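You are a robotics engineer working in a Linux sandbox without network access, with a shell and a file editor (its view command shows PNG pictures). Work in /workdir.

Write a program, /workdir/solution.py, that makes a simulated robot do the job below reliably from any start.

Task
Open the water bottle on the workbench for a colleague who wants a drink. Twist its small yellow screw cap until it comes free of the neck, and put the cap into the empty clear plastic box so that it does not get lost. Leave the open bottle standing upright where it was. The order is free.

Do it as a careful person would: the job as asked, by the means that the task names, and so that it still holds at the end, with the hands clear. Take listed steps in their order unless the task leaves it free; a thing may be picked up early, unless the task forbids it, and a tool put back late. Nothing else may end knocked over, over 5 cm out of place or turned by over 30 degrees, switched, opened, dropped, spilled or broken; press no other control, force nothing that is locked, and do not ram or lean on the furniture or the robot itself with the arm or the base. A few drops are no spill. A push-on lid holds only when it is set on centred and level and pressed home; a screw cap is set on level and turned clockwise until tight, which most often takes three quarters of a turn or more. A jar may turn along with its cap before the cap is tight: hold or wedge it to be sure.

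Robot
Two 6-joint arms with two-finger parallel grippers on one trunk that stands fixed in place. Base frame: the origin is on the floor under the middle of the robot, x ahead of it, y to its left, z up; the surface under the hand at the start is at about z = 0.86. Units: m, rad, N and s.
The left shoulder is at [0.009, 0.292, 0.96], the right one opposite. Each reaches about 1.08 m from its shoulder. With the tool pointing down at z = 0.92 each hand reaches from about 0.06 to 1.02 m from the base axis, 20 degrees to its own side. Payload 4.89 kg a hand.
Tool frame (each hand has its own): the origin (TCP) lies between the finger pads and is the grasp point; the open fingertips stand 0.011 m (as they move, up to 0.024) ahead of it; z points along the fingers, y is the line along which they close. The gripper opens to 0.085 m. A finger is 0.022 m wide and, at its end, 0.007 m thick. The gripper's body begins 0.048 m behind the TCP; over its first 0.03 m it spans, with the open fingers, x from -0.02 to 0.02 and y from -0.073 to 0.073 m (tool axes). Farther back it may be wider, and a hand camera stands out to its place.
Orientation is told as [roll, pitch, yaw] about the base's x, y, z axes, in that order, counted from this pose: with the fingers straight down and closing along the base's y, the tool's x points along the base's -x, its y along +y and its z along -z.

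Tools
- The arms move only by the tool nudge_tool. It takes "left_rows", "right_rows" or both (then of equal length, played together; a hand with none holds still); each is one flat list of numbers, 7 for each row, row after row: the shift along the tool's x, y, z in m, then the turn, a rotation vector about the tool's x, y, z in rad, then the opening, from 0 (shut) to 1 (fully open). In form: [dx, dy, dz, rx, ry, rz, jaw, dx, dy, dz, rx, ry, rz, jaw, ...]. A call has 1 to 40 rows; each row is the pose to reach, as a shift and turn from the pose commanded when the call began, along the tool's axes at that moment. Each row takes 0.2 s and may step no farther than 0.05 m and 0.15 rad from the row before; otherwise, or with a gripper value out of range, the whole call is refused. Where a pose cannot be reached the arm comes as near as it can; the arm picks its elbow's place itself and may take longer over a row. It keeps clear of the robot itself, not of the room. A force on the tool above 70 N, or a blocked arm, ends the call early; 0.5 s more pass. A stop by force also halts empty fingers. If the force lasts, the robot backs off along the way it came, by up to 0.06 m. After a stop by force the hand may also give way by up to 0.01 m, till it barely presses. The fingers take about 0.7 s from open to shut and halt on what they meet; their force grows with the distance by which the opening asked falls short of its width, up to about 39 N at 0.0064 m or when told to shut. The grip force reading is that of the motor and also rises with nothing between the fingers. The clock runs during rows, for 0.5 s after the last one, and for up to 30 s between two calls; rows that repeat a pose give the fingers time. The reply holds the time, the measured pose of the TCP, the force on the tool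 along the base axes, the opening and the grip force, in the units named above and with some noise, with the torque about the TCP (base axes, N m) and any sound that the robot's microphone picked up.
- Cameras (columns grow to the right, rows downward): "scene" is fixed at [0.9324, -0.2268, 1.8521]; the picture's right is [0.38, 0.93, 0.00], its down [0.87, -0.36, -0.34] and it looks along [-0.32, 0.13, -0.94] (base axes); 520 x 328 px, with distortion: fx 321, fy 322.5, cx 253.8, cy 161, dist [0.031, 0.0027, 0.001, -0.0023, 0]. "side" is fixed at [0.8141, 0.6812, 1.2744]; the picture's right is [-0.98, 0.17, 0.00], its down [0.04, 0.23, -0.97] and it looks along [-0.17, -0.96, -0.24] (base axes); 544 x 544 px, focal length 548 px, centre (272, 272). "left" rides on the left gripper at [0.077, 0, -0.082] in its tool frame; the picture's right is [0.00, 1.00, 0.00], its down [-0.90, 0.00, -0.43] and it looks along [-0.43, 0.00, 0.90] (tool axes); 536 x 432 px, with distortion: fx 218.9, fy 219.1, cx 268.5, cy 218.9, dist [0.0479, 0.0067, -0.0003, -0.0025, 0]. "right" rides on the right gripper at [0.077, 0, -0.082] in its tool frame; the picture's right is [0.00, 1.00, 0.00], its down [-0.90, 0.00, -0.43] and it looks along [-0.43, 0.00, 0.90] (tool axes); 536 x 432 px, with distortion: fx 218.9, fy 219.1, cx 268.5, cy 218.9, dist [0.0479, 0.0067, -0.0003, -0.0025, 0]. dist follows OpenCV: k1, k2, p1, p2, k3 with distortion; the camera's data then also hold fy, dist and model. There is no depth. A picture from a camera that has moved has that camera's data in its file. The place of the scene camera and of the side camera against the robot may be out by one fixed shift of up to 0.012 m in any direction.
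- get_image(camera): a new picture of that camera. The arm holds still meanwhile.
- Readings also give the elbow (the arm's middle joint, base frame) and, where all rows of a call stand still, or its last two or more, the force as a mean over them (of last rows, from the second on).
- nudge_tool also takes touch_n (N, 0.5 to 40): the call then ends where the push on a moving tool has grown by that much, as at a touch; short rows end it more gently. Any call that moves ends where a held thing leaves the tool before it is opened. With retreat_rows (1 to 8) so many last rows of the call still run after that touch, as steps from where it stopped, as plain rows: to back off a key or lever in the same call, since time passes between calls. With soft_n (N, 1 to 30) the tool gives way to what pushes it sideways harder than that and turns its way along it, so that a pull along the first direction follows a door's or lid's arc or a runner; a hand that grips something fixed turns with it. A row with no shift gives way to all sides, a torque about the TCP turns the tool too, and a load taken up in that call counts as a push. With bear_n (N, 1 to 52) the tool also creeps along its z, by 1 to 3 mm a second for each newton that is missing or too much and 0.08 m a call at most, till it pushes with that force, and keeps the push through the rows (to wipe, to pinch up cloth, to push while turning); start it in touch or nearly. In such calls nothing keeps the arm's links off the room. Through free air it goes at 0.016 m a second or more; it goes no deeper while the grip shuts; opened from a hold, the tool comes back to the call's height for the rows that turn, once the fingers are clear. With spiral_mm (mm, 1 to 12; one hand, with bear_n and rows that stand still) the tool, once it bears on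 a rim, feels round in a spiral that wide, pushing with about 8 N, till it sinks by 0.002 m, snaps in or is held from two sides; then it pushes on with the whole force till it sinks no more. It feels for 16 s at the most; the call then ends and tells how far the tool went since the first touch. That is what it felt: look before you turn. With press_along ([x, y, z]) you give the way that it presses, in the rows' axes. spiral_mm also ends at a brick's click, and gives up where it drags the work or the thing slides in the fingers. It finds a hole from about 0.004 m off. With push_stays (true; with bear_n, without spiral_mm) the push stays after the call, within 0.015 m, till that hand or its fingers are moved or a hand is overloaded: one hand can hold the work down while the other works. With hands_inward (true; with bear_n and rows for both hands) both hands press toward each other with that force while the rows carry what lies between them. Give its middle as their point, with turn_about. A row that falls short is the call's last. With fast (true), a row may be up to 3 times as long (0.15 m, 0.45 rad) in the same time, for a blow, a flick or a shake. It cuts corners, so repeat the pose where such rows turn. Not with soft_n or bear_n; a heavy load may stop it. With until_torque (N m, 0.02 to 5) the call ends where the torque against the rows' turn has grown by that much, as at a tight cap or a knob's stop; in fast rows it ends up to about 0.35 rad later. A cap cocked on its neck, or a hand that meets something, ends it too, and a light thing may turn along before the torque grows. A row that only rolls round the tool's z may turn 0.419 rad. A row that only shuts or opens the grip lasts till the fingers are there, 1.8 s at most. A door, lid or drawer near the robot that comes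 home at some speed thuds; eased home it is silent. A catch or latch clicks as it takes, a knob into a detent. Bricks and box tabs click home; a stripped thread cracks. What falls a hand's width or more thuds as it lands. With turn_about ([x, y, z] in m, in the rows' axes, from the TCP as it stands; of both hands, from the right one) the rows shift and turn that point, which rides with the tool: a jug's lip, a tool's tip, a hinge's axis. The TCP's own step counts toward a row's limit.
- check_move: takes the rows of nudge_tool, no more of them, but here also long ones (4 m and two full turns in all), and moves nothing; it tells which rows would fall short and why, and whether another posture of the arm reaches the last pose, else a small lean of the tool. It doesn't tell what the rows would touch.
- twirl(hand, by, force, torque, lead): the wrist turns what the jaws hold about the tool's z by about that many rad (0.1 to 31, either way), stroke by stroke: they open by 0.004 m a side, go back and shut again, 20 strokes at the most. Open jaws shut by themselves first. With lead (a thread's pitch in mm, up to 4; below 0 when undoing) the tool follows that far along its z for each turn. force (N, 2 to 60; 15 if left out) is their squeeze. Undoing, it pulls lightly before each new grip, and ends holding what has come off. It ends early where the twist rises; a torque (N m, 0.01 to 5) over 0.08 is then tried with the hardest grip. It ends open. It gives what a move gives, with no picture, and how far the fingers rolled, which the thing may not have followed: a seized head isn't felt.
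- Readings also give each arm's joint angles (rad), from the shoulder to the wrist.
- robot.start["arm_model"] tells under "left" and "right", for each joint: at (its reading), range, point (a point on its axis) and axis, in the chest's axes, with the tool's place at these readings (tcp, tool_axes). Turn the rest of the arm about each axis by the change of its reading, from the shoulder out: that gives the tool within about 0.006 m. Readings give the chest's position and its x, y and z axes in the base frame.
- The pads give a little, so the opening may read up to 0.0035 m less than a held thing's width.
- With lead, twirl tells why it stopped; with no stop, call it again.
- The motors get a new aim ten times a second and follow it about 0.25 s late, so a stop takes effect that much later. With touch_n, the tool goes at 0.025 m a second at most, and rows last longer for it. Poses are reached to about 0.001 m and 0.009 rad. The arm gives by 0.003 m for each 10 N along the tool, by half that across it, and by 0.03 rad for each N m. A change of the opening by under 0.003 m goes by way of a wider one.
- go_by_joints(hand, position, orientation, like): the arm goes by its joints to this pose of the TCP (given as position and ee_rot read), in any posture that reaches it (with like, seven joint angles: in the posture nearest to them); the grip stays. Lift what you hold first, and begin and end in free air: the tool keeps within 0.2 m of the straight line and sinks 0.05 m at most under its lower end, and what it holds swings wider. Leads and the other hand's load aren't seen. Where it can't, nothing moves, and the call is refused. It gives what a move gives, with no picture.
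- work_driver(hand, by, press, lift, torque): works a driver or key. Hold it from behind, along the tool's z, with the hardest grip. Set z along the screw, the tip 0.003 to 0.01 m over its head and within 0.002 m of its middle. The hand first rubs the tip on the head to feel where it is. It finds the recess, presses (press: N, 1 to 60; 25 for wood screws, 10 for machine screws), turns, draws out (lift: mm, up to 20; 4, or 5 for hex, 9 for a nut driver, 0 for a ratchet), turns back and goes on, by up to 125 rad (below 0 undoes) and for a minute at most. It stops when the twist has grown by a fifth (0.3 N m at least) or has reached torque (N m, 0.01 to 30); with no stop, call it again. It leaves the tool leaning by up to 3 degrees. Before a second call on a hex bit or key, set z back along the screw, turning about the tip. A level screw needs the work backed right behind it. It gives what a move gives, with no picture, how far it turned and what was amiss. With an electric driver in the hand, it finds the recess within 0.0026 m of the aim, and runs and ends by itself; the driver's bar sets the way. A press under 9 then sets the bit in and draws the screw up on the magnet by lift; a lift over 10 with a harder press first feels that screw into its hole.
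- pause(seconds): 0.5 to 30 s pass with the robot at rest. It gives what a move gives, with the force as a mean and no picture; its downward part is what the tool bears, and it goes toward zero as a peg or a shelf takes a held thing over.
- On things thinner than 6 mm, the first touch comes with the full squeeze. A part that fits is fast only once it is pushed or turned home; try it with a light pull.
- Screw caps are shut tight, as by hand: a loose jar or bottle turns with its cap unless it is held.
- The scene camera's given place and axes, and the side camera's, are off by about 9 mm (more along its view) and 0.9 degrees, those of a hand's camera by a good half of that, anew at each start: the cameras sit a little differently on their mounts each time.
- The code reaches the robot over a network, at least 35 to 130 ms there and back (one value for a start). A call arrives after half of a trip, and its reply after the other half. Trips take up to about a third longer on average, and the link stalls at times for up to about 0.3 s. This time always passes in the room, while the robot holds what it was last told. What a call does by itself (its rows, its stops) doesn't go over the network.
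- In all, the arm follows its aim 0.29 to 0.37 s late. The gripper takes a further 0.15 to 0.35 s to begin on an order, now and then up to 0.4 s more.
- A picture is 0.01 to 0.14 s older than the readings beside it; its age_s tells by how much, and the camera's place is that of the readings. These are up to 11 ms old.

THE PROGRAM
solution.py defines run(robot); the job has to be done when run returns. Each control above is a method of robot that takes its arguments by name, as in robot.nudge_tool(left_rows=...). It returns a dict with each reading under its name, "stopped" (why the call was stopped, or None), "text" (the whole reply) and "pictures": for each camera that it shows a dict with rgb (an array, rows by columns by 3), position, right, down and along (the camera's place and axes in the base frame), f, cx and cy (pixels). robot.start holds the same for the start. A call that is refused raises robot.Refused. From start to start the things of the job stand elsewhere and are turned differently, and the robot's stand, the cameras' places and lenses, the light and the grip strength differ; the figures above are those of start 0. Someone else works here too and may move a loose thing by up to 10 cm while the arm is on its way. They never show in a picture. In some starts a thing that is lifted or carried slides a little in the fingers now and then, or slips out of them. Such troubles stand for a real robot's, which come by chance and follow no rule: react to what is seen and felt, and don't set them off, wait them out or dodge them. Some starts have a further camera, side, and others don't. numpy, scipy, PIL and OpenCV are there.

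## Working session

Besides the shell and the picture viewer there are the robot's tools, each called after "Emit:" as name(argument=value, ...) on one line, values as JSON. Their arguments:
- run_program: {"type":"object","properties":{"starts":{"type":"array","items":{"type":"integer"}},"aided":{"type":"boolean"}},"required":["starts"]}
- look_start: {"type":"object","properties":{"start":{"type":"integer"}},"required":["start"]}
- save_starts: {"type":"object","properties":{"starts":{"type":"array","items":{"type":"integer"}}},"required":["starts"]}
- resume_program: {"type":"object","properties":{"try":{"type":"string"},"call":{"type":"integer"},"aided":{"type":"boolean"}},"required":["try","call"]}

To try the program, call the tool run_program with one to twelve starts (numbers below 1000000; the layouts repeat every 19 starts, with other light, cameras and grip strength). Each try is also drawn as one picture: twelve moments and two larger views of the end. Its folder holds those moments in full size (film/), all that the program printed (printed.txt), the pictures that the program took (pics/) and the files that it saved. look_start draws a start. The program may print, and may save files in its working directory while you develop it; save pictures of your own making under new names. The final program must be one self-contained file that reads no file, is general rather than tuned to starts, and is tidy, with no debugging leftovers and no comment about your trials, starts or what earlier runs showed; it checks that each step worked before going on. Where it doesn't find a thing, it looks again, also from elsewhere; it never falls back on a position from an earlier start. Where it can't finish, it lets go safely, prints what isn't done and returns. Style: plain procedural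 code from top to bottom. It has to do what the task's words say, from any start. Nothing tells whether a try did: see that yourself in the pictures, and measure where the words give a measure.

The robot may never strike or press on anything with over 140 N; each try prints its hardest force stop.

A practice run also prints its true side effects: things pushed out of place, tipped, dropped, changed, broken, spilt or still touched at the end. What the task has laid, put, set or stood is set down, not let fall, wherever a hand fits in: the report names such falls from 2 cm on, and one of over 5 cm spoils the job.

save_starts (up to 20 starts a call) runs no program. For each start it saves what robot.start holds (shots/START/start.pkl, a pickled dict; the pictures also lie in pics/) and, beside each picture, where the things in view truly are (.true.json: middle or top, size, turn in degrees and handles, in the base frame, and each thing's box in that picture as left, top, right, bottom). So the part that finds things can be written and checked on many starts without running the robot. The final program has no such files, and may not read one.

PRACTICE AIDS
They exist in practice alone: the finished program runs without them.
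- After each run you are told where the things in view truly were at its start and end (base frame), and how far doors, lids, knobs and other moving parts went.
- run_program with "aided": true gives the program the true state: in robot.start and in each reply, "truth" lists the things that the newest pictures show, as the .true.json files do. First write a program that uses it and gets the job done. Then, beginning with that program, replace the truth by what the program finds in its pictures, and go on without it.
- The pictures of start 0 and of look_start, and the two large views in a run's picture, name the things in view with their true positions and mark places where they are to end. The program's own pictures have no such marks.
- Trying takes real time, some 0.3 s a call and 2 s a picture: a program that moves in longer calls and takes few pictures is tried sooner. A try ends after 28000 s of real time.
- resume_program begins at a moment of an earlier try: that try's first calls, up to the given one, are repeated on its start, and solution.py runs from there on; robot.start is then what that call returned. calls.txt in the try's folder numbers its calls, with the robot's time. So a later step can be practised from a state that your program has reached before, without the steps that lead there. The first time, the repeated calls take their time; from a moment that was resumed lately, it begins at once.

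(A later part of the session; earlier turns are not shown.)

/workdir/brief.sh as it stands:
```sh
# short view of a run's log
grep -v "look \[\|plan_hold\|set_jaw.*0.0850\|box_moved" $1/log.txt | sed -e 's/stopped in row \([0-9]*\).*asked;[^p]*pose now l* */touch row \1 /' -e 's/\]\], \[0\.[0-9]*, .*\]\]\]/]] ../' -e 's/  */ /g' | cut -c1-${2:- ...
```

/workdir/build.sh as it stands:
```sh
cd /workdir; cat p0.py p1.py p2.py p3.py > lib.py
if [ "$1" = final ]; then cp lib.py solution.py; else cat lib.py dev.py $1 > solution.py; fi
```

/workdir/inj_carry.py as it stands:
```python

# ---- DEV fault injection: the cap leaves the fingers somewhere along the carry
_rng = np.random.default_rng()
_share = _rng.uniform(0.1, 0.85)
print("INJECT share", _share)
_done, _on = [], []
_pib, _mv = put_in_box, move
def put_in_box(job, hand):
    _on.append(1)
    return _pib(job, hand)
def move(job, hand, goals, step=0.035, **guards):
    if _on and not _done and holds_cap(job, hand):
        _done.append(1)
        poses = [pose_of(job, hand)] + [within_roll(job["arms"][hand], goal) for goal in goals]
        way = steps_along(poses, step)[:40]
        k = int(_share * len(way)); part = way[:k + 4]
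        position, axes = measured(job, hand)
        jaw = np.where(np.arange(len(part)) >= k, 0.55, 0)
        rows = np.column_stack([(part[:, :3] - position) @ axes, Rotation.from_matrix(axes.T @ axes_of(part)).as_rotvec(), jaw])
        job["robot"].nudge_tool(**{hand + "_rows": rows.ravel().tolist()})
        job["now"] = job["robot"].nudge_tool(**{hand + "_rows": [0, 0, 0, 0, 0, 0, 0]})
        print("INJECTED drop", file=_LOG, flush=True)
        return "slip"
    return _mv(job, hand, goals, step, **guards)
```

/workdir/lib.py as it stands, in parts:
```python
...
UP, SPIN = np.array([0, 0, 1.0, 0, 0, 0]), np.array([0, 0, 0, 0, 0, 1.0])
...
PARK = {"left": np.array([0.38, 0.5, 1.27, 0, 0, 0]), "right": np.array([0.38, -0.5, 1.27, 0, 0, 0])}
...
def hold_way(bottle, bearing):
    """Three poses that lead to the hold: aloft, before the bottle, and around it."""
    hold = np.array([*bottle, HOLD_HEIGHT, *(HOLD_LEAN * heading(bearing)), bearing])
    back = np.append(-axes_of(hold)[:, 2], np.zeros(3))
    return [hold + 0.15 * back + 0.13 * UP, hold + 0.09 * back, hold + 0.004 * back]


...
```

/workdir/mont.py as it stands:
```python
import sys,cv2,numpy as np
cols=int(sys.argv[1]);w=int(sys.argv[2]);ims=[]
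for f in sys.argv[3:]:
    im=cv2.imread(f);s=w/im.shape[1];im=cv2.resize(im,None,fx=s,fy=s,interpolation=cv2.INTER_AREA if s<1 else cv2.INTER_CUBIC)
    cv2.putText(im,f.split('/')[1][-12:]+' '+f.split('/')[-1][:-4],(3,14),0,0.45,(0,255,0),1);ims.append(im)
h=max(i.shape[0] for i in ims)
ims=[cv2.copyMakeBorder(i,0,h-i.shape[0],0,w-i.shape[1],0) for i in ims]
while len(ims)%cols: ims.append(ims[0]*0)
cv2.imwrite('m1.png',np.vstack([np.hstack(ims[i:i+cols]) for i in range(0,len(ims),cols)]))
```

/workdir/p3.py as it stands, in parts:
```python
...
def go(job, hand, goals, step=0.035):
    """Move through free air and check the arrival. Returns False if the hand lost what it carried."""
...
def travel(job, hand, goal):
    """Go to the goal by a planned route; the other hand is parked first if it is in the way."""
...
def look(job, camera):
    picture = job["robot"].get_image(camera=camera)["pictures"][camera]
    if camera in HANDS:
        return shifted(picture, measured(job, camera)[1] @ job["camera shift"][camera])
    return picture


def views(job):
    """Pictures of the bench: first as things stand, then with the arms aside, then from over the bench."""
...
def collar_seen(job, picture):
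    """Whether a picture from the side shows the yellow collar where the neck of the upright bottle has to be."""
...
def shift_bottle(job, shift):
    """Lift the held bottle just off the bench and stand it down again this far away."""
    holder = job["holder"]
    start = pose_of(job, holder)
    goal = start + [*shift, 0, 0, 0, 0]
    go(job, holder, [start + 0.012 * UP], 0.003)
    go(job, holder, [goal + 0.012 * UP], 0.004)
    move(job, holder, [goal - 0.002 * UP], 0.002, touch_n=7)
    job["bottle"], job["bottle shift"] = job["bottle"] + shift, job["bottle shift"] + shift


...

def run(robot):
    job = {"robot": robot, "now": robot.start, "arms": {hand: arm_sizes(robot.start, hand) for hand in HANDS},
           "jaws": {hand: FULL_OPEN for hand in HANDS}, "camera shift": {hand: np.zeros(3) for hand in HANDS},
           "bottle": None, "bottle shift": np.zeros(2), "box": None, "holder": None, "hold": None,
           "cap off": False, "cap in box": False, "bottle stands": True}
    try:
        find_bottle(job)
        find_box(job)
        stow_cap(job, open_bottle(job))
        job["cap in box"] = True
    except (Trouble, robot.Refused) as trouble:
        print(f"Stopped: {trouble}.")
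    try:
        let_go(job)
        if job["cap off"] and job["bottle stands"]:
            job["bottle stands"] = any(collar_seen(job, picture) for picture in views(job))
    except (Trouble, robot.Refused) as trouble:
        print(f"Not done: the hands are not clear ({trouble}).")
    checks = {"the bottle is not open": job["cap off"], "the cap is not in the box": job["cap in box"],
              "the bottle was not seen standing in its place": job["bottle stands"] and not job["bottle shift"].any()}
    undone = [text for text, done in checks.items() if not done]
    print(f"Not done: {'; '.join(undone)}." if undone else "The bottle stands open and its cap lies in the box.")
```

View /workdir/m1.png

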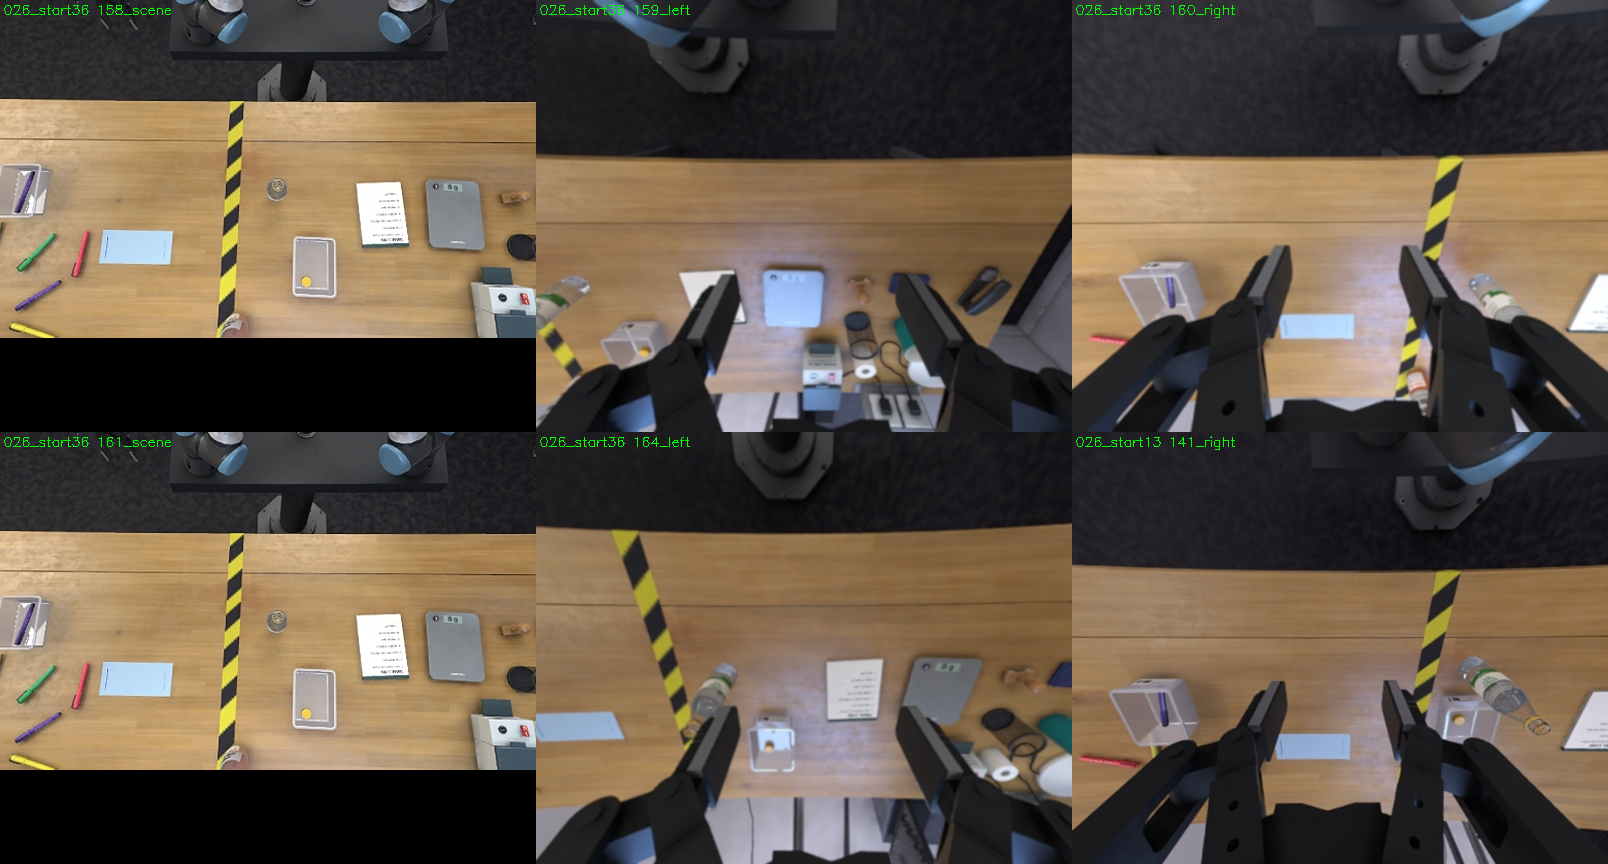

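```bash
cd /workdir && python3 - <<'E'
def sub(f, a, b):
    s=open(f).read(); assert s.count(a)==1,(f,a,s.count(a)); open(f,'w').write(s.replace(a,b))
sub('p3.py','''    """Lift the held bottle just off the bench and stand it down again this far away."""''','''    """Lift the held bottle until the hand bears its weight, and stand it down again this far away."""''')
sub('p3.py','''    go(job, holder, [start + 0.012 * UP], 0.003)
    go(job, holder, [goal + 0.012 * UP], 0.004)
''','''    for height in (0.012, 0.018, 0.024):
        go(job, holder, [start + height * UP], 0.003)
        if job["now"][holder + "_force"][2] < -1.5:
            break
    go(job, holder, [goal + height * UP], 0.004)
''')
sub('p3.py','''            job["bottle stands"] = any(collar_seen(job, picture) for picture in views(job))
''','''            check_bottle(job)
''')
sub('p3.py','''def run(robot):''','''def check_bottle(job):
    """Take a last look from the side to see whether the open bottle still stands in its place."""
    holder, bearing = job["hold"]
    travel(job, holder, hold_way(job["bottle"], bearing)[0])
    job["bottle stands"] = collar_seen(job, look(job, holder))
    travel(job, holder, PARK[holder])


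def run(robot):''')
E
sed s/MODEX/gap/ inj_spot.py > inj_tmp.py; sh build.sh inj_tmp.py
```

```text
(no output)
```

Emit:
run_program(starts=[36,19,13,2,3,7,12,14,18,10])

```text
start 36: the program ran to its end; ended at 241 s after 110 calls; force stops 0; side effects: none; picture: runs/027_start36/film.png
truly, at the start (base frame, m): water bottle middle [0.736, -0.122, 0.966], turned -114.0 degrees; lid middle [0.736, -0.122, 1.07], turned -114.0 degrees; plastic box middle [0.969, -0.004, 0.893], turned -91.0 degrees
truly, at the end (base frame, m): water bottle middle [0.732, -0.121, 0.966], turned -111.0 degrees; lid middle [0.988, -0.002, 0.87], turned -102.0 degrees; plastic box middle [0.964, -0.008, 0.893], turned -92.0 degrees
truly, parts that move: spray trigger turns from 0 (shut) to 17 (open) degrees: -0 at the start, -0 to -0 on the way, -0 at the end
INJECT gap 0.06109105587140584 [ 0.7865 -0.0882  1.1368  0.0025  0.0014  2.855 ]
The bottle stands open and its cap lies in the box.

start 19: the program ran to its end; ended at 317 s after 139 calls; force stops 0; side effects: none; picture: runs/027_start19/film.png
truly, at the start (base frame, m): water bottle middle [0.841, -0.179, 0.966], turned -13.0 degrees; lid middle [0.841, -0.179, 1.07], turned -14.0 degrees; plastic box middle [0.913, -0.017, 0.893], turned -30.0 degrees
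truly, at the end (base frame, m): water bottle middle [0.842, -0.179, 0.966], turned -12.0 degrees; lid middle [0.917, -0.018, 0.87], turned 164.0 degrees; plastic box middle [0.913, -0.017, 0.893], turned -30.0 degrees
truly, parts that move: spray trigger turns from 0 (shut) to 17 (open) degrees: -0 at the start, -0 to -0 on the way, -0 at the end
INJECT gap 0.054564966011820086 [ 0.8637 -0.13    1.1168  0.2867  0.0882  2.747 ]
The bottle stands open and its cap lies in the box.

start 13: the program ran to its end; ended at 258 s after 121 calls; force stops 0; side effects: none; picture: runs/027_start13/film.png
truly, at the start (base frame, m): water bottle middle [0.579, -0.16, 0.966], turned -42.0 degrees; lid middle [0.579, -0.16, 1.07], turned -42.0 degrees; plastic box middle [0.746, -0.162, 0.893], turned -86.0 degrees
truly, at the end (base frame, m): water bottle middle [0.58, -0.162, 0.966], turned -42.0 degrees; lid middle [0.745, -0.159, 0.87], turned 52.0 degrees; plastic box middle [0.746, -0.162, 0.893], turned -86.0 degrees
INJECT gap 0.060298949344275356 [ 0.6387 -0.1605  1.1355  0.0043  0.0039  2.846 ]
The bottle stands open and its cap lies in the box.

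start 2: the program ran to its end; ended at 234 s after 124 calls; force stops 0; side effects: none; picture: runs/027_start2/film.png
truly, at the start (base frame, m): water bottle middle [0.545, -0.199, 0.966], turned -113.0 degrees; lid middle [0.545, -0.199, 1.07], turned -113.0 degrees; plastic box middle [0.534, 0.053, 0.893], turned 6.0 degrees
truly, at the end (base frame, m): water bottle middle [0.546, -0.198, 0.966], turned -111.0 degrees; lid middle [0.521, 0.059, 0.87], turned 26.0 degrees; plastic box middle [0.534, 0.053, 0.893], turned 6.0 degrees
truly, parts that move: kitchen scale tare button slides from 0 (shut) to 2 (open) mm: -0 at the start, -0 to -0 on the way, -0 at the end
INJECT gap 0.05404549836303476 [ 0.5432 -0.1447  1.1359  0.001   0.0035  1.883 ]
The bottle stands open and its cap lies in the box.

start 3: the program ran to its end; ended at 171 s after 69 calls; force stops 0; side effects: none; picture: runs/027_start3/film.png
truly, at the start (base frame, m): water bottle middle [0.297, 0.002, 0.966], turned -91.0 degrees; lid middle [0.297, 0.002, 1.07], turned -91.0 degrees; plastic box middle [0.913, 0.097, 0.893], turned -53.0 degrees; notepad middle [0.6, 0.48, 0.864], turned -87.0 degrees
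truly, at the end (base frame, m): water bottle middle [0.297, 0.003, 0.966], turned -92.0 degrees; lid middle [0.918, 0.097, 0.87], turned -172.0 degrees; plastic box middle [0.913, 0.097, 0.893], turned -53.0 degrees
truly, parts that move: spray trigger turns from 0 (shut) to 17 (open) degrees: -0 at the start, -0 to -0 on the way, -0 at the end
INJECT gap 0.056704072232896086 [ 0.3531  0.0105  1.1366  0.0033 -0.0043  1.848 ]
The bottle stands open and its cap lies in the box.

start 7: the program ran to its end; ended at 161 s after 70 calls; force stops 0; side effects: none; picture: runs/027_start7/film.png
truly, at the start (base frame, m): water bottle middle [0.594, 0.02, 0.966], turned 121.0 degrees; lid middle [0.594, 0.02, 1.07], turned 121.0 degrees; plastic box middle [0.919, -0.173, 0.893], turned -63.0 degrees
truly, at the end (base frame, m): water bottle middle [0.594, 0.02, 0.966], turned 121.0 degrees; lid middle [0.933, -0.186, 0.87], turned 92.0 degrees; plastic box middle [0.919, -0.173, 0.893], turned -63.0 degrees
truly, parts that move: spray trigger turns from 0 (shut) to 17 (open) degrees: -0 at the start, -0 to -0 on the way, -0 at the end
INJECT gap 0.05728394324326317 [ 0.6428 -0.0093  1.136  -0.0031 -0.0049  3.112 ]
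The bottle stands open and its cap lies in the box.

start 12: the program ran to its end; ended at 228 s after 107 calls; force stops 0; side effects: none; picture: runs/027_start12/film.png
truly, at the start (base frame, m): water bottle middle [0.578, -0.072, 0.966], turned -153.0 degrees; lid middle [0.578, -0.072, 1.07], turned -153.0 degrees; plastic box middle [0.68, 0.082, 0.893], turned 76.0 degrees
truly, at the end (base frame, m): water bottle middle [0.578, -0.073, 0.966], turned -158.0 degrees; lid middle [0.678, 0.086, 0.87], turned 137.0 degrees; plastic box middle [0.68, 0.082, 0.893], turned 76.0 degrees
truly, parts that move: spray trigger turns from 0 (shut) to 17 (open) degrees: -0 at the start, -0 to -0 on the way, -0 at the end; kitchen scale tare button slides from 0 (shut) to 2 (open) mm: -0 at the start, -0 to -0 on the way, -0 at the end
INJECT gap 0.061937774390410184 [ 0.6129 -0.021   1.1362  0.0037  0.0045  2.993 ]
The bottle stands open and its cap lies in the box.

start 14: the program ran to its end; ended at 245 s after 124 calls; force stops 0; side effects: none; picture: runs/027_start14/film.png
truly, at the start (base frame, m): water bottle middle [0.54, -0.124, 0.966], turned 98.0 degrees; lid middle [0.54, -0.124, 1.07], turned 98.0 degrees; plastic box middle [0.702, -0.114, 0.893], turned -51.0 degrees
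truly, at the end (base frame, m): water bottle middle [0.542, -0.126, 0.966], turned 101.0 degrees; lid middle [0.694, -0.107, 0.88], turned 154.0 degrees; plastic box middle [0.704, -0.115, 0.893], turned -50.0 degrees
truly, parts that move: spray trigger turns from 0 (shut) to 17 (open) degrees: -0 at the start, -0 to -0 on the way, -0 at the end
INJECT gap 0.059713267022806264 [ 0.5987 -0.1197  1.1376 -0.      0.0092  2.928 ]
The bottle stands open and its cap lies in the box.

start 18: the program ran to its end; ended at 241 s after 102 calls; force stops 0; side effects: none; picture: runs/027_start18/film.png
truly, at the start (base frame, m): water bottle middle [0.508, 0.195, 0.966], turned -4.0 degrees; lid middle [0.508, 0.195, 1.07], turned -4.0 degrees; plastic box middle [0.987, 0.091, 0.893], turned -176.0 degrees
truly, at the end (base frame, m): water bottle middle [0.508, 0.197, 0.966], turned -4.0 degrees; lid middle [1.014, 0.198, 0.87], turned 42.0 degrees; plastic box middle [1.011, 0.172, 0.893], turned -177.0 degrees
truly, parts that move: kitchen scale tare button slides from 0 (shut) to 2 (open) mm: -0 at the start, -0 to -0 on the way, -0 at the end; spray trigger turns from 0 (shut) to 17 (open) degrees: -0 at the start, -0 to -0 on the way, -0 at the end; print key slides from 0 (shut) to 2 (open) mm: -0 at the start, -0 to -0 on the way, -0 at the end; label printer lid turns from 0 (shut) to 105 (open) degrees: -0 at the start, -0 to -0 on the way, -0 at the end; label printer switch turns from -10 (shut) to 10 (open) degrees: -10 at the start, -10 to -10 on the way, -10 at the end
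INJECT gap 0.05329504930276636 [ 0.559   0.1825  1.1353 -0.0031 -0.0066  2.423 ]
The bottle stands open and its cap lies in the box.

start 10: the program ran to its end; ended at 155 s after 72 calls; force stops 0; side effects: none; picture: runs/027_start10/film.png
truly, at the start (base frame, m): water bottle middle [0.644, 0.044, 0.966], turned 147.0 degrees; lid middle [0.644, 0.044, 1.07], turned 147.0 degrees; plastic box middle [0.917, -0.151, 0.893], turned 38.0 degrees
truly, at the end (base frame, m): water bottle middle [0.644, 0.044, 0.966], turned 147.0 degrees; lid middle [0.906, -0.155, 0.87], turned 9.0 degrees; plastic box middle [0.917, -0.151, 0.893], turned 38.0 degrees
truly, parts that move: kitchen scale tare button slides from 0 (shut) to 2 (open) mm: -0 at the start, -0 to -0 on the way, -0 at the end
INJECT gap 0.06088542003600633 [ 0.6937  0.0084  1.1361 -0.0051 -0.0038  3.108 ]
The bottle stands open and its cap lies in the box.
```

```bash
cd /workdir && echo == 18; grep "box_sighting\|^>\|heard" runs/027_start18/log.txt | sed 's/  */ /g' | cut -c1-120; echo == 14; sh brief.sh runs/027_start14 170 | grep -v cap_sightings | sed -n '/make_room -> /,/> let_go/p'; for s in 36 19 13 2 12 14 18; do echo == $s; sh brief.sh runs/027_start$s 130 | sed -n '/> shift_bottle/,/shift_bottle ->/p' | grep "move" | sed 's/.*pos//' | tr '\n' ';' | sed 's/open [0-9.]*//g'; echo; done; python3 mont.py 3 536 $(ls runs/027_start14/pics/*right.png runs/027_start14/pics/*left.png | sort | tail -6)
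```

```text
== 18
> find_bottle []
> find_box []
t=0.0 box_sighting -> [0.9991, [0.9761 0.0781 0.0611]] 
t=24.3 box_sighting -> [0.0352, [0.826 0.1091 0.5847]] 
t=24.3 box_sighting -> [0.2716, [0.8398 0.0917 1.7191]] 
t=24.3 box_sighting -> [0.1899, [0.9799 0.0911 0.0785]] 
t=24.3 box_sighting -> [0.0155, [0.8122 0.0815 1.5795]] 
> take_hold [right]
t=29.7 box_sighting -> [0.9983, [0.9761 0.0781 0.0611]] 
> unscrew [left]
> leave_bottle []
 ! nudge_tool ['heard: thud'] [[-0.7, -0.3, -0.2], 0.0452, [0.5, 0.3, -0.2], 0.0853]
> find_loose_cap [left, []]
t=103.5 box_sighting -> [0.0377, [0.8618 0.1633 0.9861]] 
> pick_up [[0.5586 0.1831 0.86 ], True]
t=120.0 box_sighting -> [0.0000, [0.9761 0.0781 0. ]] 
> grip_lying_cap [right, [ 0.5656 0.18 0.8904 -0.574 0.2089 2.9745]]
t=132.1 box_sighting -> [0.9997, [0.9761 0.0781 0.0611]] 
> lay_aside [right]
 ! nudge_tool ['heard: thud', 'stopped in row 9 (right hand): the held thing left the tool; the commanded pose is now th
> find_loose_cap [right, []]
t=143.5 box_sighting -> [0.3307, [0.8286 0.0905 2.0944]] 
> pick_up [[0.6069 0.1578 0.86 ], True]
t=156.7 box_sighting -> [0.0789, [0.8439 0.0685 0.3665]] 
> grip_lying_cap [left, [ 0.6122 0.1579 0.8883 -0.1745 0. 0.6004]]
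t=168.2 box_sighting -> [0.9987, [0.9761 0.0781 0.0611]] 
> put_in_box [left]
 ! nudge_tool ['heard: thud', 'stopped in row 33 (left hand): the held thing left the tool; the commanded pose is now th
> find_loose_cap [left, []]
t=179.3 box_sighting -> [0.9740, [0.9894 0.0916 0.0349]] 
> pick_up [[0.8888 0.0971 0.86 ], True]
t=188.0 box_sighting -> [0.5457, [0.9833 0.0894 0.0524]] 
> grip_lying_cap [left, [0.8879 0.0971 0.8872 0.0873 0. 0.1522]]
t=199.7 box_sighting -> [1.0000, [0.9979 0.1606 0.0611]] 
> put_in_box [left]
t=208.8 box_sighting -> [0.8376, [1.009 0.1762 0.0611]] 
t=211.0 box_sighting -> [0.8195, [1.0131 0.1765 0.0349]] 
> find_loose_cap [left, []]
t=220.0 box_sighting -> [0.8541, [1.0131 0.1765 0.0611]] 
> let_go []
== 14
t=153.6 make_room -> None 
> pick_up [[ 0.5919 -0.1061 0.86 ], False]
t=155.3 set_jaw [left, 0.0580] -> 0.0579 pos [0.3807, 0.5013, 1.2692] F [-0.2, 0.1, 0.5] open 0.0579
t=160.7 move [left] -> None pos [0.5907, -0.1064, 0.9863] F [-0.2, 0.2, -0.5] open 0.0579
t=160.7 box_sighting -> [0.5656, [ 0.6944 -0.1107 2.2689]] 
t=160.7 loose_caps -> [[0.7926, [ 0.5839 -0.1115 0.86 ]] .. 
t=162.4 move [left] -> None pos [0.5885, -0.108, 0.9879] F [0.0, 1.2, -0.4] open 0.0579
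t=162.4 box_sighting -> [0.6556, [ 0.6911 -0.1132 2.234 ]] 
t=162.4 loose_caps -> [[0.7195, [ 0.5841 -0.1116 0.86 ]] .. 
> grip_lying_cap [left, [ 0.5846 -0.1109 0.8872 -0.0668 -0.0561 -0.5307]]
t=163.9 move [left] -> None pos [0.5885, -0.1079, 0.9879] F [0.2, -0.6, 1.6] open 0.0579
t=169.3 move [left] {'touch_n': 4} -> touch row 24 pos [0.5848, -0.1103, 0.8819] F [-0.6, 0.2, 1.5] open 0.0582
t=170.5 move [left] -> None pos [0.5852, -0.1114, 0.8877] F [-0.6, -0.3, -0.2] open 0.0582
t=172.4 set_jaw [left, 0] -> 0.0130 pos [0.5852, -0.1114, 0.8877] F [-0.3, 0.4, -0.8] open 0.013
t=174.8 move [left] -> None pos [0.5866, -0.1085, 0.986] F [-0.6, 0.2, 0.0] open 0.013
t=174.8 grip_lying_cap -> None 
t=174.8 pick_up -> left 
t=174.8 box_sighting -> [0.9365, [ 0.7131 -0.1138 2.2951]] 
> put_in_box [left]
t=176.8 move [left] -> None pos [0.6931, -0.113, 0.9874] F [0.0, -0.3, 0.3] open 0.013
t=178.0 move [left] -> None pos [0.6949, -0.1096, 0.9849] F [0.3, -0.4, -0.3] open 0.013
t=178.0 box_sighting -> [0.8070, [ 0.6999 -0.1141 2.2689]] 
t=178.0 box_sighting -> [0.8087, [ 0.6999 -0.1141 2.2689]] 
t=183.4 move [left] {'touch_n': 4} -> touch row 22 pos [0.7022, -0.1118, 0.8916] F [0.2, 0.4, 1.1] open 0.013
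t=185.2 set_jaw [left, 0.0440] -> 0.0440 pos [0.7021, -0.1117, 0.8916] F [-0.3, -0.1, 0.1] open 0.044
t=187.5 move [left] -> None pos [0.6979, -0.1135, 0.9859] F [0.1, -0.4, 0.4] open 0.044
t=188.7 move [left] -> None pos [0.6997, -0.1144, 0.9855] F [-0.3, 0.9, 0.1] open 0.044
t=188.7 set_down -> True 
t=188.7 put_in_box -> True 
> find_loose_cap [left, []]
t=188.7 loose_caps -> [[0.5763, [ 0.6992 -0.1088 0.86 ]] .. 
t=188.7 loose_caps -> [[0.4312, [ 0.3833 -0.268 0.86 ]]] 
t=188.7 loose_caps -> [[0.5738, [ 0.6991 -0.1089 0.86 ]] .. 
t=188.7 loose_caps -> [[0.8826, [ 0.7045 -0.0917 0.86 ]] .. 
t=188.7 box_sighting -> [0.4867, [ 0.6981 -0.1183 2.2689]] 
t=188.7 find_loose_cap -> [[ 0.7045 -0.0917 0.86 ], False] 
> let_go []
== 36
 [0.7328, -0.1195, 0.9836] F [-0.4, -0.5, -4.1] ; [0.7073, -0.1343, 0.9843] F [-0.9, 0.2, -4.5] ; [0.7064, -0.1337, 0.9723] F [0.0, 1.0, -2.4] ; [0.7065, -0.1349, 0.9849] F [-0.1, -0.1, -3.6] ; [0.7314, -0.119, 0.9875] F [-0.4, -1.5, 3.7] ; [0.7328, -0.1197, 0.9879] F [-1.8, -2.7, 5.1] ; [0.7329, -0.1194, 0.9877] F [-1.9, -0.8, 0.9] ;
== 19
 [0.8384, -0.1785, 0.9837] F [0.6, 0.3, -4.9] ; [0.7639, -0.2076, 0.9847] F [-0.5, -0.3, -3.3] ; [0.7642, -0.2093, 0.9729] F [0.1, 0.1, -1.1] ; [0.7633, -0.2081, 0.9831] F [0.0, 0.3, -4.3] ; [0.8363, -0.1789, 0.9835] F [-0.6, -0.3, -3.7] ; [0.8374, -0.1765, 0.9716] F [-0.3, 0.2, -1.4] ;
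== 13
 [0.5762, -0.1585, 0.9831] F [0.4, 0.3, -3.4] ; [0.5746, -0.1575, 0.9841] F [0.4, -0.9, -3.9] ; [0.493, -0.1527, 0.9845] F [0.2, 0.4, -4.1] ; [0.4945, -0.1535, 0.9848] F [-0.2, -0.3, -3.7] ; [0.4948, -0.1555, 0.9721] F [0.4, -0.1, -3.3] ; [0.4951, -0.1553, 0.983] F [0.3, 0.2, -4.8] ; [0.5747, -0.1576, 0.9838] F [-0.3, 0.6, -5.2] ; [0.5741, -0.1583, 0.972] F [0.8, -1.3, 1.3] ;
== 2
 [0.5427, -0.199, 0.9829] F [-0.4, -0.9, -4.4] ; [0.5413, -0.1979, 0.9844] F [-0.3, -0.3, -4.5] ; [0.5523, -0.2135, 0.9838] F [0.9, 0.4, -4.3] ; [0.5513, -0.2159, 0.9724] F [1.5, -0.2, -3.4] ; [0.5505, -0.2153, 0.9843] F [-0.5, -0.2, -4.2] ; [0.5402, -0.1992, 0.9834] F [-0.5, -0.5, -4.2] ; [0.5407, -0.1972, 0.9717] F [0.2, -0.2, -4.8] ;
== 12
 [0.5756, -0.0712, 0.9839] F [-0.9, -0.1, -3.5] ; [0.5504, -0.1021, 0.9869] F [2.4, 1.4, 3.0] ; [0.5504, -0.1017, 0.9867] F [1.4, 3.0, 6.5] ; [0.5505, -0.1024, 0.9866] F [1.2, -0.9, -2.1] ; [0.5499, -0.1027, 0.984] F [-0.6, -1.0, -4.8] ; [0.5747, -0.0705, 0.9849] F [0.7, 0.2, -4.6] ; [0.5736, -0.0703, 0.9727] F [0.1, 1.1, -0.1] ;
== 14
 [0.5377, -0.121, 0.9833] F [-0.4, 0.8, -3.9] ; [0.4992, -0.1339, 0.9862] F [1.8, 1.8, 3.6] ; [0.4991, -0.1335, 0.9862] F [1.4, 0.0, 1.9] ; [0.5, -0.1373, 0.9851] F [-0.5, -0.5, -3.8] ; [0.4991, -0.1359, 0.9853] F [0.5, -0.6, -3.8] ; [0.5354, -0.1207, 0.9863] F [-1.6, -1.0, 3.2] ; [0.5351, -0.1212, 0.9863] F [-2.8, -0.7, 5.3] ; [0.5359, -0.1217, 0.9861] F [-0.4, -0.8, -0.4] ;
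== 18
```

View /workdir/m1.png

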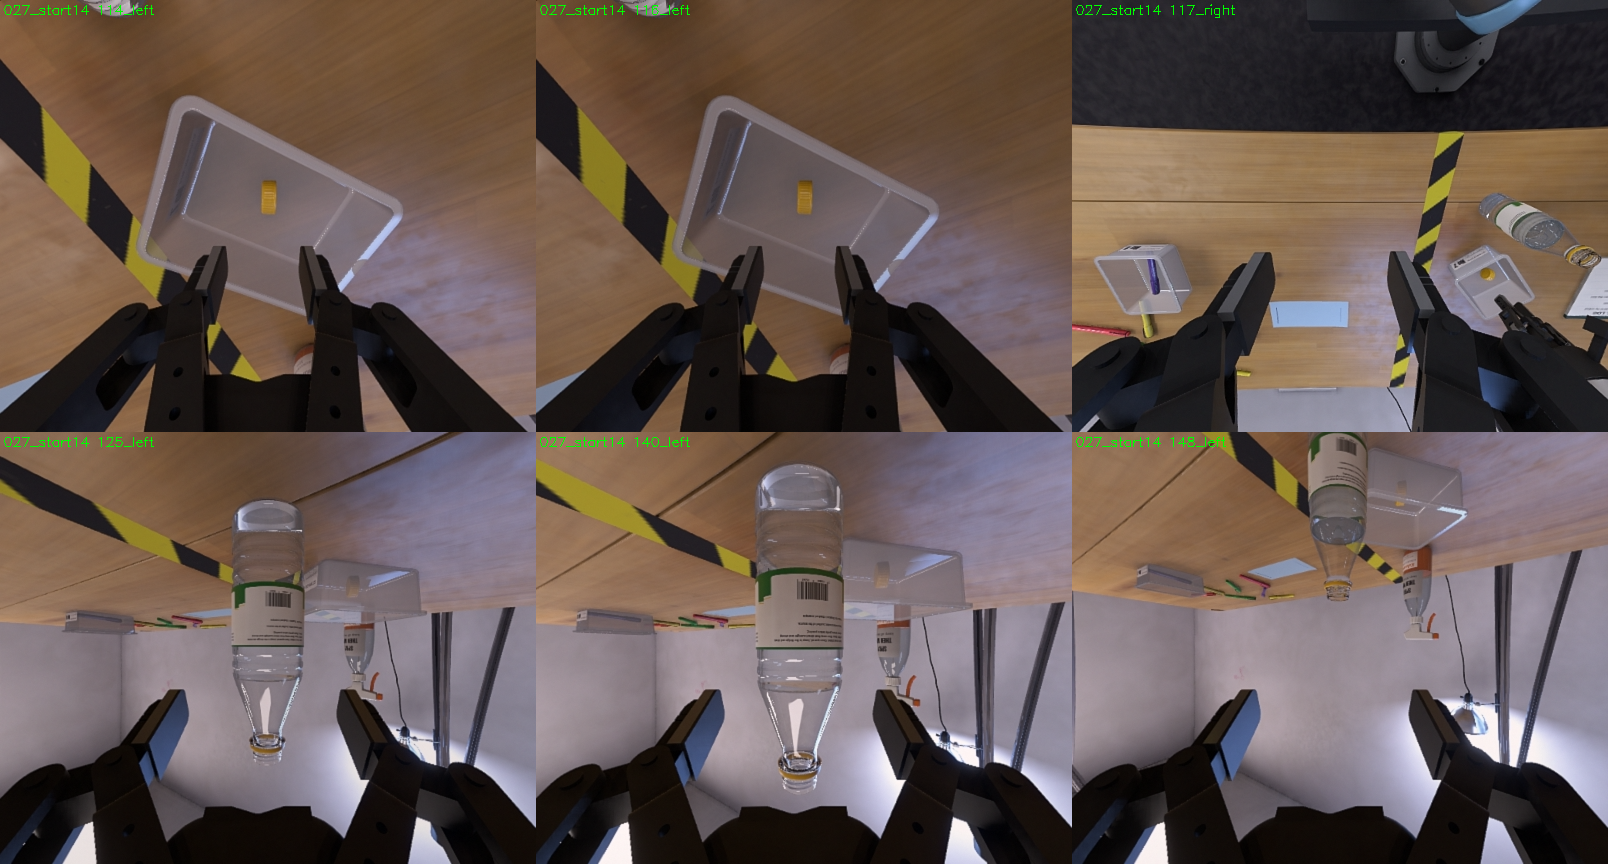

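```bash
cd /workdir && cat inj_far.py && sh build.sh inj_far.py
```

```text
_ph = plan_hover
def plan_hover(arm, bottle):
    return _ph({**arm, "fore": arm["fore"] - 0.06}, bottle)
```

Emit:
run_program(starts=[0,17,1,19])

```text
start 0: the program ran to its end; ended at 227 s after 92 calls; force stops 0; side effects: none; picture: runs/028_start0/film.png
truly, at the start (base frame, m): water bottle middle [0.841, -0.179, 0.966], turned -14.0 degrees; lid middle [0.841, -0.179, 1.07], turned -14.0 degrees; plastic box middle [0.913, -0.017, 0.893], turned -30.0 degrees
truly, at the end (base frame, m): water bottle middle [0.842, -0.18, 0.966], turned -13.0 degrees; lid middle [0.914, -0.017, 0.87], turned -27.0 degrees; plastic box middle [0.913, -0.017, 0.893], turned -30.0 degrees
truly, parts that move: spray trigger turns from 0 (shut) to 17 (open) degrees: -0 at the start, -0 to -0 on the way, -0 at the end; kitchen scale tare button slides from 0 (shut) to 2 (open) mm: -0 at the start, -0 to -0 on the way, -0 at the end
The bottle stands open and its cap lies in the box.

start 17: the program ran to its end; ended at 190 s after 82 calls; force stops 0; side effects: none; picture: runs/028_start17/film.png
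truly, at the start (base frame, m): water bottle middle [0.736, -0.122, 0.966], turned -114.0 degrees; lid middle [0.736, -0.122, 1.07], turned -114.0 degrees; plastic box middle [0.969, -0.004, 0.893], turned -91.0 degrees
truly, at the end (base frame, m): water bottle middle [0.736, -0.122, 0.966], turned -114.0 degrees; lid middle [0.968, -0.025, 0.87], turned 77.0 degrees; plastic box middle [0.969, -0.004, 0.893], turned -92.0 degrees
truly, parts that move: spray trigger turns from 0 (shut) to 17 (open) degrees: -0 at the start, -0 to -0 on the way, -0 at the end; kitchen scale tare button slides from 0 (shut) to 2 (open) mm: -0 at the start, -0 to -0 on the way, -0 at the end
The bottle stands open and its cap lies in the box.

start 1: the program ran to its end; ended at 176 s after 75 calls; force stops 0; side effects: none; picture: runs/028_start1/film.png
truly, at the start (base frame, m): water bottle middle [0.687, -0.011, 0.966], turned 158.0 degrees; lid middle [0.687, -0.011, 1.07], turned 158.0 degrees; plastic box middle [0.922, 0.058, 0.893], turned 87.0 degrees
truly, at the end (base frame, m): water bottle middle [0.687, -0.011, 0.966], turned 159.0 degrees; lid middle [0.948, 0.054, 0.87], turned -61.0 degrees; plastic box middle [0.921, 0.058, 0.893], turned 87.0 degrees
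truly, parts that move: kitchen scale tare button slides from 0 (shut) to 2 (open) mm: -0 at the start, -0 to -0 on the way, -0 at the end
The bottle stands open and its cap lies in the box.

start 19: the program ran to its end; ended at 242 s after 103 calls; force stops 0; side effects: none; picture: runs/028_start19/film.png
truly, at the start (base frame, m): water bottle middle [0.841, -0.179, 0.966], turned -13.0 degrees; lid middle [0.841, -0.179, 1.07], turned -14.0 degrees; plastic box middle [0.913, -0.017, 0.893], turned -30.0 degrees
truly, at the end (base frame, m): water bottle middle [0.839, -0.185, 0.966], turned -13.0 degrees; lid middle [0.92, -0.014, 0.87], turned -35.0 degrees; plastic box middle [0.913, -0.017, 0.893], turned -30.0 degrees
truly, parts that move: spray trigger turns from 0 (shut) to 17 (open) degrees: -0 at the start, -0 to -0 on the way, -0 at the end; kitchen scale tare button slides from 0 (shut) to 2 (open) mm: -0 at the start, -0 to -0 on the way, -0 at the end
The bottle stands open and its cap lies in the box.
```

```bash
cd /workdir && grep -c "> shift_bottle" runs/028_start*/log.txt; sh build.sh inj_carry.py
```

```text
runs/028_start0/log.txt:2
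runs/028_start1/log.txt:0
runs/028_start17/log.txt:0
runs/028_start19/log.txt:2
```

Emit:
run_program(starts=[1,2,6,9,12,13,14,20,21,31,32,33])

```text
start 1: the program ran to its end; ended at 165 s after 73 calls; force stops 0; side effects: none; picture: runs/029_start1/film.png
truly, at the start (base frame, m): water bottle middle [0.687, -0.011, 0.966], turned 158.0 degrees; lid middle [0.687, -0.011, 1.07], turned 158.0 degrees; plastic box middle [0.922, 0.058, 0.893], turned 87.0 degrees
truly, at the end (base frame, m): water bottle middle [0.688, -0.011, 0.966], turned 158.0 degrees; lid middle [0.944, 0.057, 0.87], turned -3.0 degrees; plastic box middle [0.922, 0.058, 0.893], turned 87.0 degrees
truly, parts that move: spray trigger turns from 0 (shut) to 17 (open) degrees: -0 at the start, -0 to -0 on the way, -0 at the end
INJECT share 0.3721291831214688
The bottle stands open and its cap lies in the box.

start 2: the program ran to its end; ended at 148 s after 75 calls; force stops 0; side effects: none; picture: runs/029_start2/film.png
truly, at the start (base frame, m): water bottle middle [0.545, -0.199, 0.966], turned -113.0 degrees; lid middle [0.545, -0.199, 1.07], turned -113.0 degrees; plastic box middle [0.534, 0.053, 0.893], turned 6.0 degrees
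truly, at the end (base frame, m): water bottle middle [0.545, -0.198, 0.966], turned -112.0 degrees; lid middle [0.533, 0.052, 0.87], turned 4.0 degrees; plastic box middle [0.534, 0.053, 0.893], turned 6.0 degrees
truly, parts that move: spray trigger turns from 0 (shut) to 17 (open) degrees: -0 at the start, -0 to -0 on the way, -0 at the end; kitchen scale tare button slides from 0 (shut) to 2 (open) mm: -0 at the start, -0 to -0 on the way, -0 at the end
INJECT share 0.3519959870766255
The bottle stands open and its cap lies in the box.

start 6: the program ran to its end; ended at 165 s after 76 calls; force stops 0; side effects: none; picture: runs/029_start6/film.png
truly, at the start (base frame, m): water bottle middle [0.516, -0.065, 0.966], turned 104.0 degrees; lid middle [0.516, -0.065, 1.07], turned 104.0 degrees; plastic box middle [0.728, -0.147, 0.893], turned 78.0 degrees
truly, at the end (base frame, m): water bottle middle [0.516, -0.066, 0.966], turned 104.0 degrees; lid middle [0.728, -0.146, 0.87], turned 13.0 degrees; plastic box middle [0.728, -0.147, 0.893], turned 78.0 degrees
truly, parts that move: spray trigger turns from 0 (shut) to 17 (open) degrees: -0 at the start, -0 to -0 on the way, -0 at the end
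INJECT share 0.5359291022371236
The bottle stands open and its cap lies in the box.

start 9: the program ran to its end; ended at 158 s after 77 calls; force stops 0; side effects: none; picture: runs/029_start9/film.png
truly, at the start (base frame, m): water bottle middle [0.518, 0.186, 0.966], turned 38.0 degrees; lid middle [0.518, 0.186, 1.07], turned 38.0 degrees; plastic box middle [0.611, -0.056, 0.893], turned -55.0 degrees; kitchen scale tare button middle [0.657, 0.408, 0.879], slid to -0.0 (shut 0.0, open 0.002)
truly, at the end (base frame, m): water bottle middle [0.518, 0.186, 0.966], turned 38.0 degrees; lid middle [0.606, -0.068, 0.87], turned -84.0 degrees; plastic box middle [0.611, -0.056, 0.893], turned -55.0 degrees
truly, parts that move: kitchen scale tare button slides from 0 (shut) to 2 (open) mm: -0 at the start, -0 to -0 on the way, -0 at the end
INJECT share 0.21605904858716402
The bottle stands open and its cap lies in the box.

start 12: the program ran to its end; ended at 147 s after 68 calls; force stops 0; side effects: none; picture: runs/029_start12/film.png
truly, at the start (base frame, m): water bottle middle [0.578, -0.072, 0.966], turned -153.0 degrees; lid middle [0.578, -0.072, 1.07], turned -153.0 degrees; plastic box middle [0.68, 0.082, 0.893], turned 76.0 degrees
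truly, at the end (base frame, m): water bottle middle [0.578, -0.072, 0.966], turned -153.0 degrees; lid middle [0.681, 0.08, 0.87], turned -129.0 degrees; plastic box middle [0.68, 0.082, 0.893], turned 76.0 degrees
truly, parts that move: spray trigger turns from 0 (shut) to 17 (open) degrees: -0 at the start, -0 to -0 on the way, -0 at the end; kitchen scale tare button slides from 0 (shut) to 2 (open) mm: -0 at the start, -0 to -0 on the way, -0 at the end
INJECT share 0.5564260422480487
The bottle stands open and its cap lies in the box.

start 13: the program ran to its end; ended at 129 s after 60 calls; force stops 0; side effects: none; picture: runs/029_start13/film.png
truly, at the start (base frame, m): water bottle middle [0.579, -0.16, 0.966], turned -42.0 degrees; lid middle [0.579, -0.16, 1.07], turned -42.0 degrees; plastic box middle [0.746, -0.162, 0.893], turned -86.0 degrees
truly, at the end (base frame, m): water bottle middle [0.579, -0.16, 0.966], turned -43.0 degrees; lid middle [0.694, -0.159, 0.87], turned -130.0 degrees; plastic box middle [0.746, -0.162, 0.893], turned -86.0 degrees
truly, parts that move: spray trigger turns from 0 (shut) to 17 (open) degrees: -0 at the start, -0 to -0 on the way, -0 at the end
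INJECT share 0.5534375021076828
The bottle stands open and its cap lies in the box.

start 14: the program ran to its end; ended at 127 s after 56 calls; force stops 0; side effects: none; picture: runs/029_start14/film.png
truly, at the start (base frame, m): water bottle middle [0.54, -0.124, 0.966], turned 98.0 degrees; lid middle [0.54, -0.124, 1.07], turned 98.0 degrees; plastic box middle [0.702, -0.114, 0.893], turned -51.0 degrees
truly, at the end (base frame, m): water bottle middle [0.54, -0.125, 0.966], turned 98.0 degrees; lid middle [0.66, -0.125, 0.87], turned -50.0 degrees; plastic box middle [0.702, -0.114, 0.893], turned -51.0 degrees
truly, parts that move: spray trigger turns from 0 (shut) to 17 (open) degrees: -0 at the start, -0 to -0 on the way, -0 at the end
INJECT share 0.5632797840169099
The bottle stands open and its cap lies in the box.

start 20: the program ran to its end; ended at 229 s after 108 calls; force stops 0; side effects: none; picture: runs/029_start20/film.png
truly, at the start (base frame, m): water bottle middle [0.687, -0.011, 0.966], turned 158.0 degrees; lid middle [0.687, -0.011, 1.07], turned 158.0 degrees; plastic box middle [0.922, 0.058, 0.893], turned 87.0 degrees
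truly, at the end (base frame, m): water bottle middle [0.687, -0.01, 0.966], turned 160.0 degrees; lid middle [0.913, 0.045, 0.87], turned -57.0 degrees; plastic box middle [0.922, 0.058, 0.893], turned 87.0 degrees
truly, parts that move: spray trigger turns from 0 (shut) to 17 (open) degrees: -0 at the start, -0 to -0 on the way, -0 at the end
INJECT share 0.10391159068843053
The bottle stands open and its cap lies in the box.

start 21: the program ran to its end; ended at 218 s after 104 calls; force stops 0; side effects: none; picture: runs/029_start21/film.png
truly, at the start (base frame, m): water bottle middle [0.545, -0.199, 0.966], turned -113.0 degrees; lid middle [0.545, -0.199, 1.07], turned -113.0 degrees; plastic box middle [0.534, 0.053, 0.893], turned 6.0 degrees
truly, at the end (base frame, m): water bottle middle [0.543, -0.2, 0.966], turned -112.0 degrees; lid middle [0.529, 0.055, 0.87], turned -143.0 degrees; plastic box middle [0.534, 0.053, 0.893], turned 6.0 degrees
INJECT share 0.20489296403848653
The bottle stands open and its cap lies in the box.

start 31: the program ran to its end; ended at 222 s after 113 calls; force stops 0; side effects: none; picture: runs/029_start31/film.png
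truly, at the start (base frame, m): water bottle middle [0.578, -0.072, 0.966], turned -153.0 degrees; lid middle [0.578, -0.072, 1.07], turned -153.0 degrees; plastic box middle [0.68, 0.082, 0.893], turned 76.0 degrees
truly, at the end (base frame, m): water bottle middle [0.58, -0.073, 0.966], turned -153.0 degrees; lid middle [0.679, 0.089, 0.87], turned 180.0 degrees; plastic box middle [0.68, 0.082, 0.893], turned 76.0 degrees
truly, parts that move: spray trigger turns from 0 (shut) to 17 (open) degrees: -0 at the start, -0 to -0 on the way, -0 at the end; kitchen scale tare button slides from 0 (shut) to 2 (open) mm: -0 at the start, -0 to -0 on the way, -0 at the end
INJECT share 0.20200330703214348
The bottle stands open and its cap lies in the box.

start 32: the program ran to its end; ended at 159 s after 72 calls; force stops 0; side effects: none; picture: runs/029_start32/film.png
truly, at the start (base frame, m): water bottle middle [0.579, -0.16, 0.966], turned -42.0 degrees; lid middle [0.579, -0.16, 1.07], turned -42.0 degrees; plastic box middle [0.746, -0.162, 0.893], turned -86.0 degrees
truly, at the end (base frame, m): water bottle middle [0.579, -0.16, 0.966], turned -42.0 degrees; lid middle [0.748, -0.164, 0.87], turned -35.0 degrees; plastic box middle [0.745, -0.164, 0.893], turned -85.0 degrees
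truly, parts that move: spray trigger turns from 0 (shut) to 17 (open) degrees: -0 at the start, -0 to -0 on the way, -0 at the end
INJECT share 0.6887101953434976
The bottle stands open and its cap lies in the box.

start 33: the program ran to its end; ended at 131 s after 59 calls; force stops 0; side effects: none; picture: runs/029_start33/film.png
truly, at the start (base frame, m): water bottle middle [0.54, -0.124, 0.966], turned 98.0 degrees; lid middle [0.54, -0.124, 1.07], turned 98.0 degrees; plastic box middle [0.702, -0.114, 0.893], turned -50.0 degrees
truly, at the end (base frame, m): water bottle middle [0.54, -0.123, 0.966], turned 98.0 degrees; lid middle [0.652, -0.117, 0.87], turned -45.0 degrees; plastic box middle [0.702, -0.114, 0.893], turned -50.0 degrees
truly, parts that move: spray trigger turns from 0 (shut) to 17 (open) degrees: -0 at the start, -0 to -0 on the way, -0 at the end
INJECT share 0.7779148130959489
The bottle stands open and its cap lies in the box.
```

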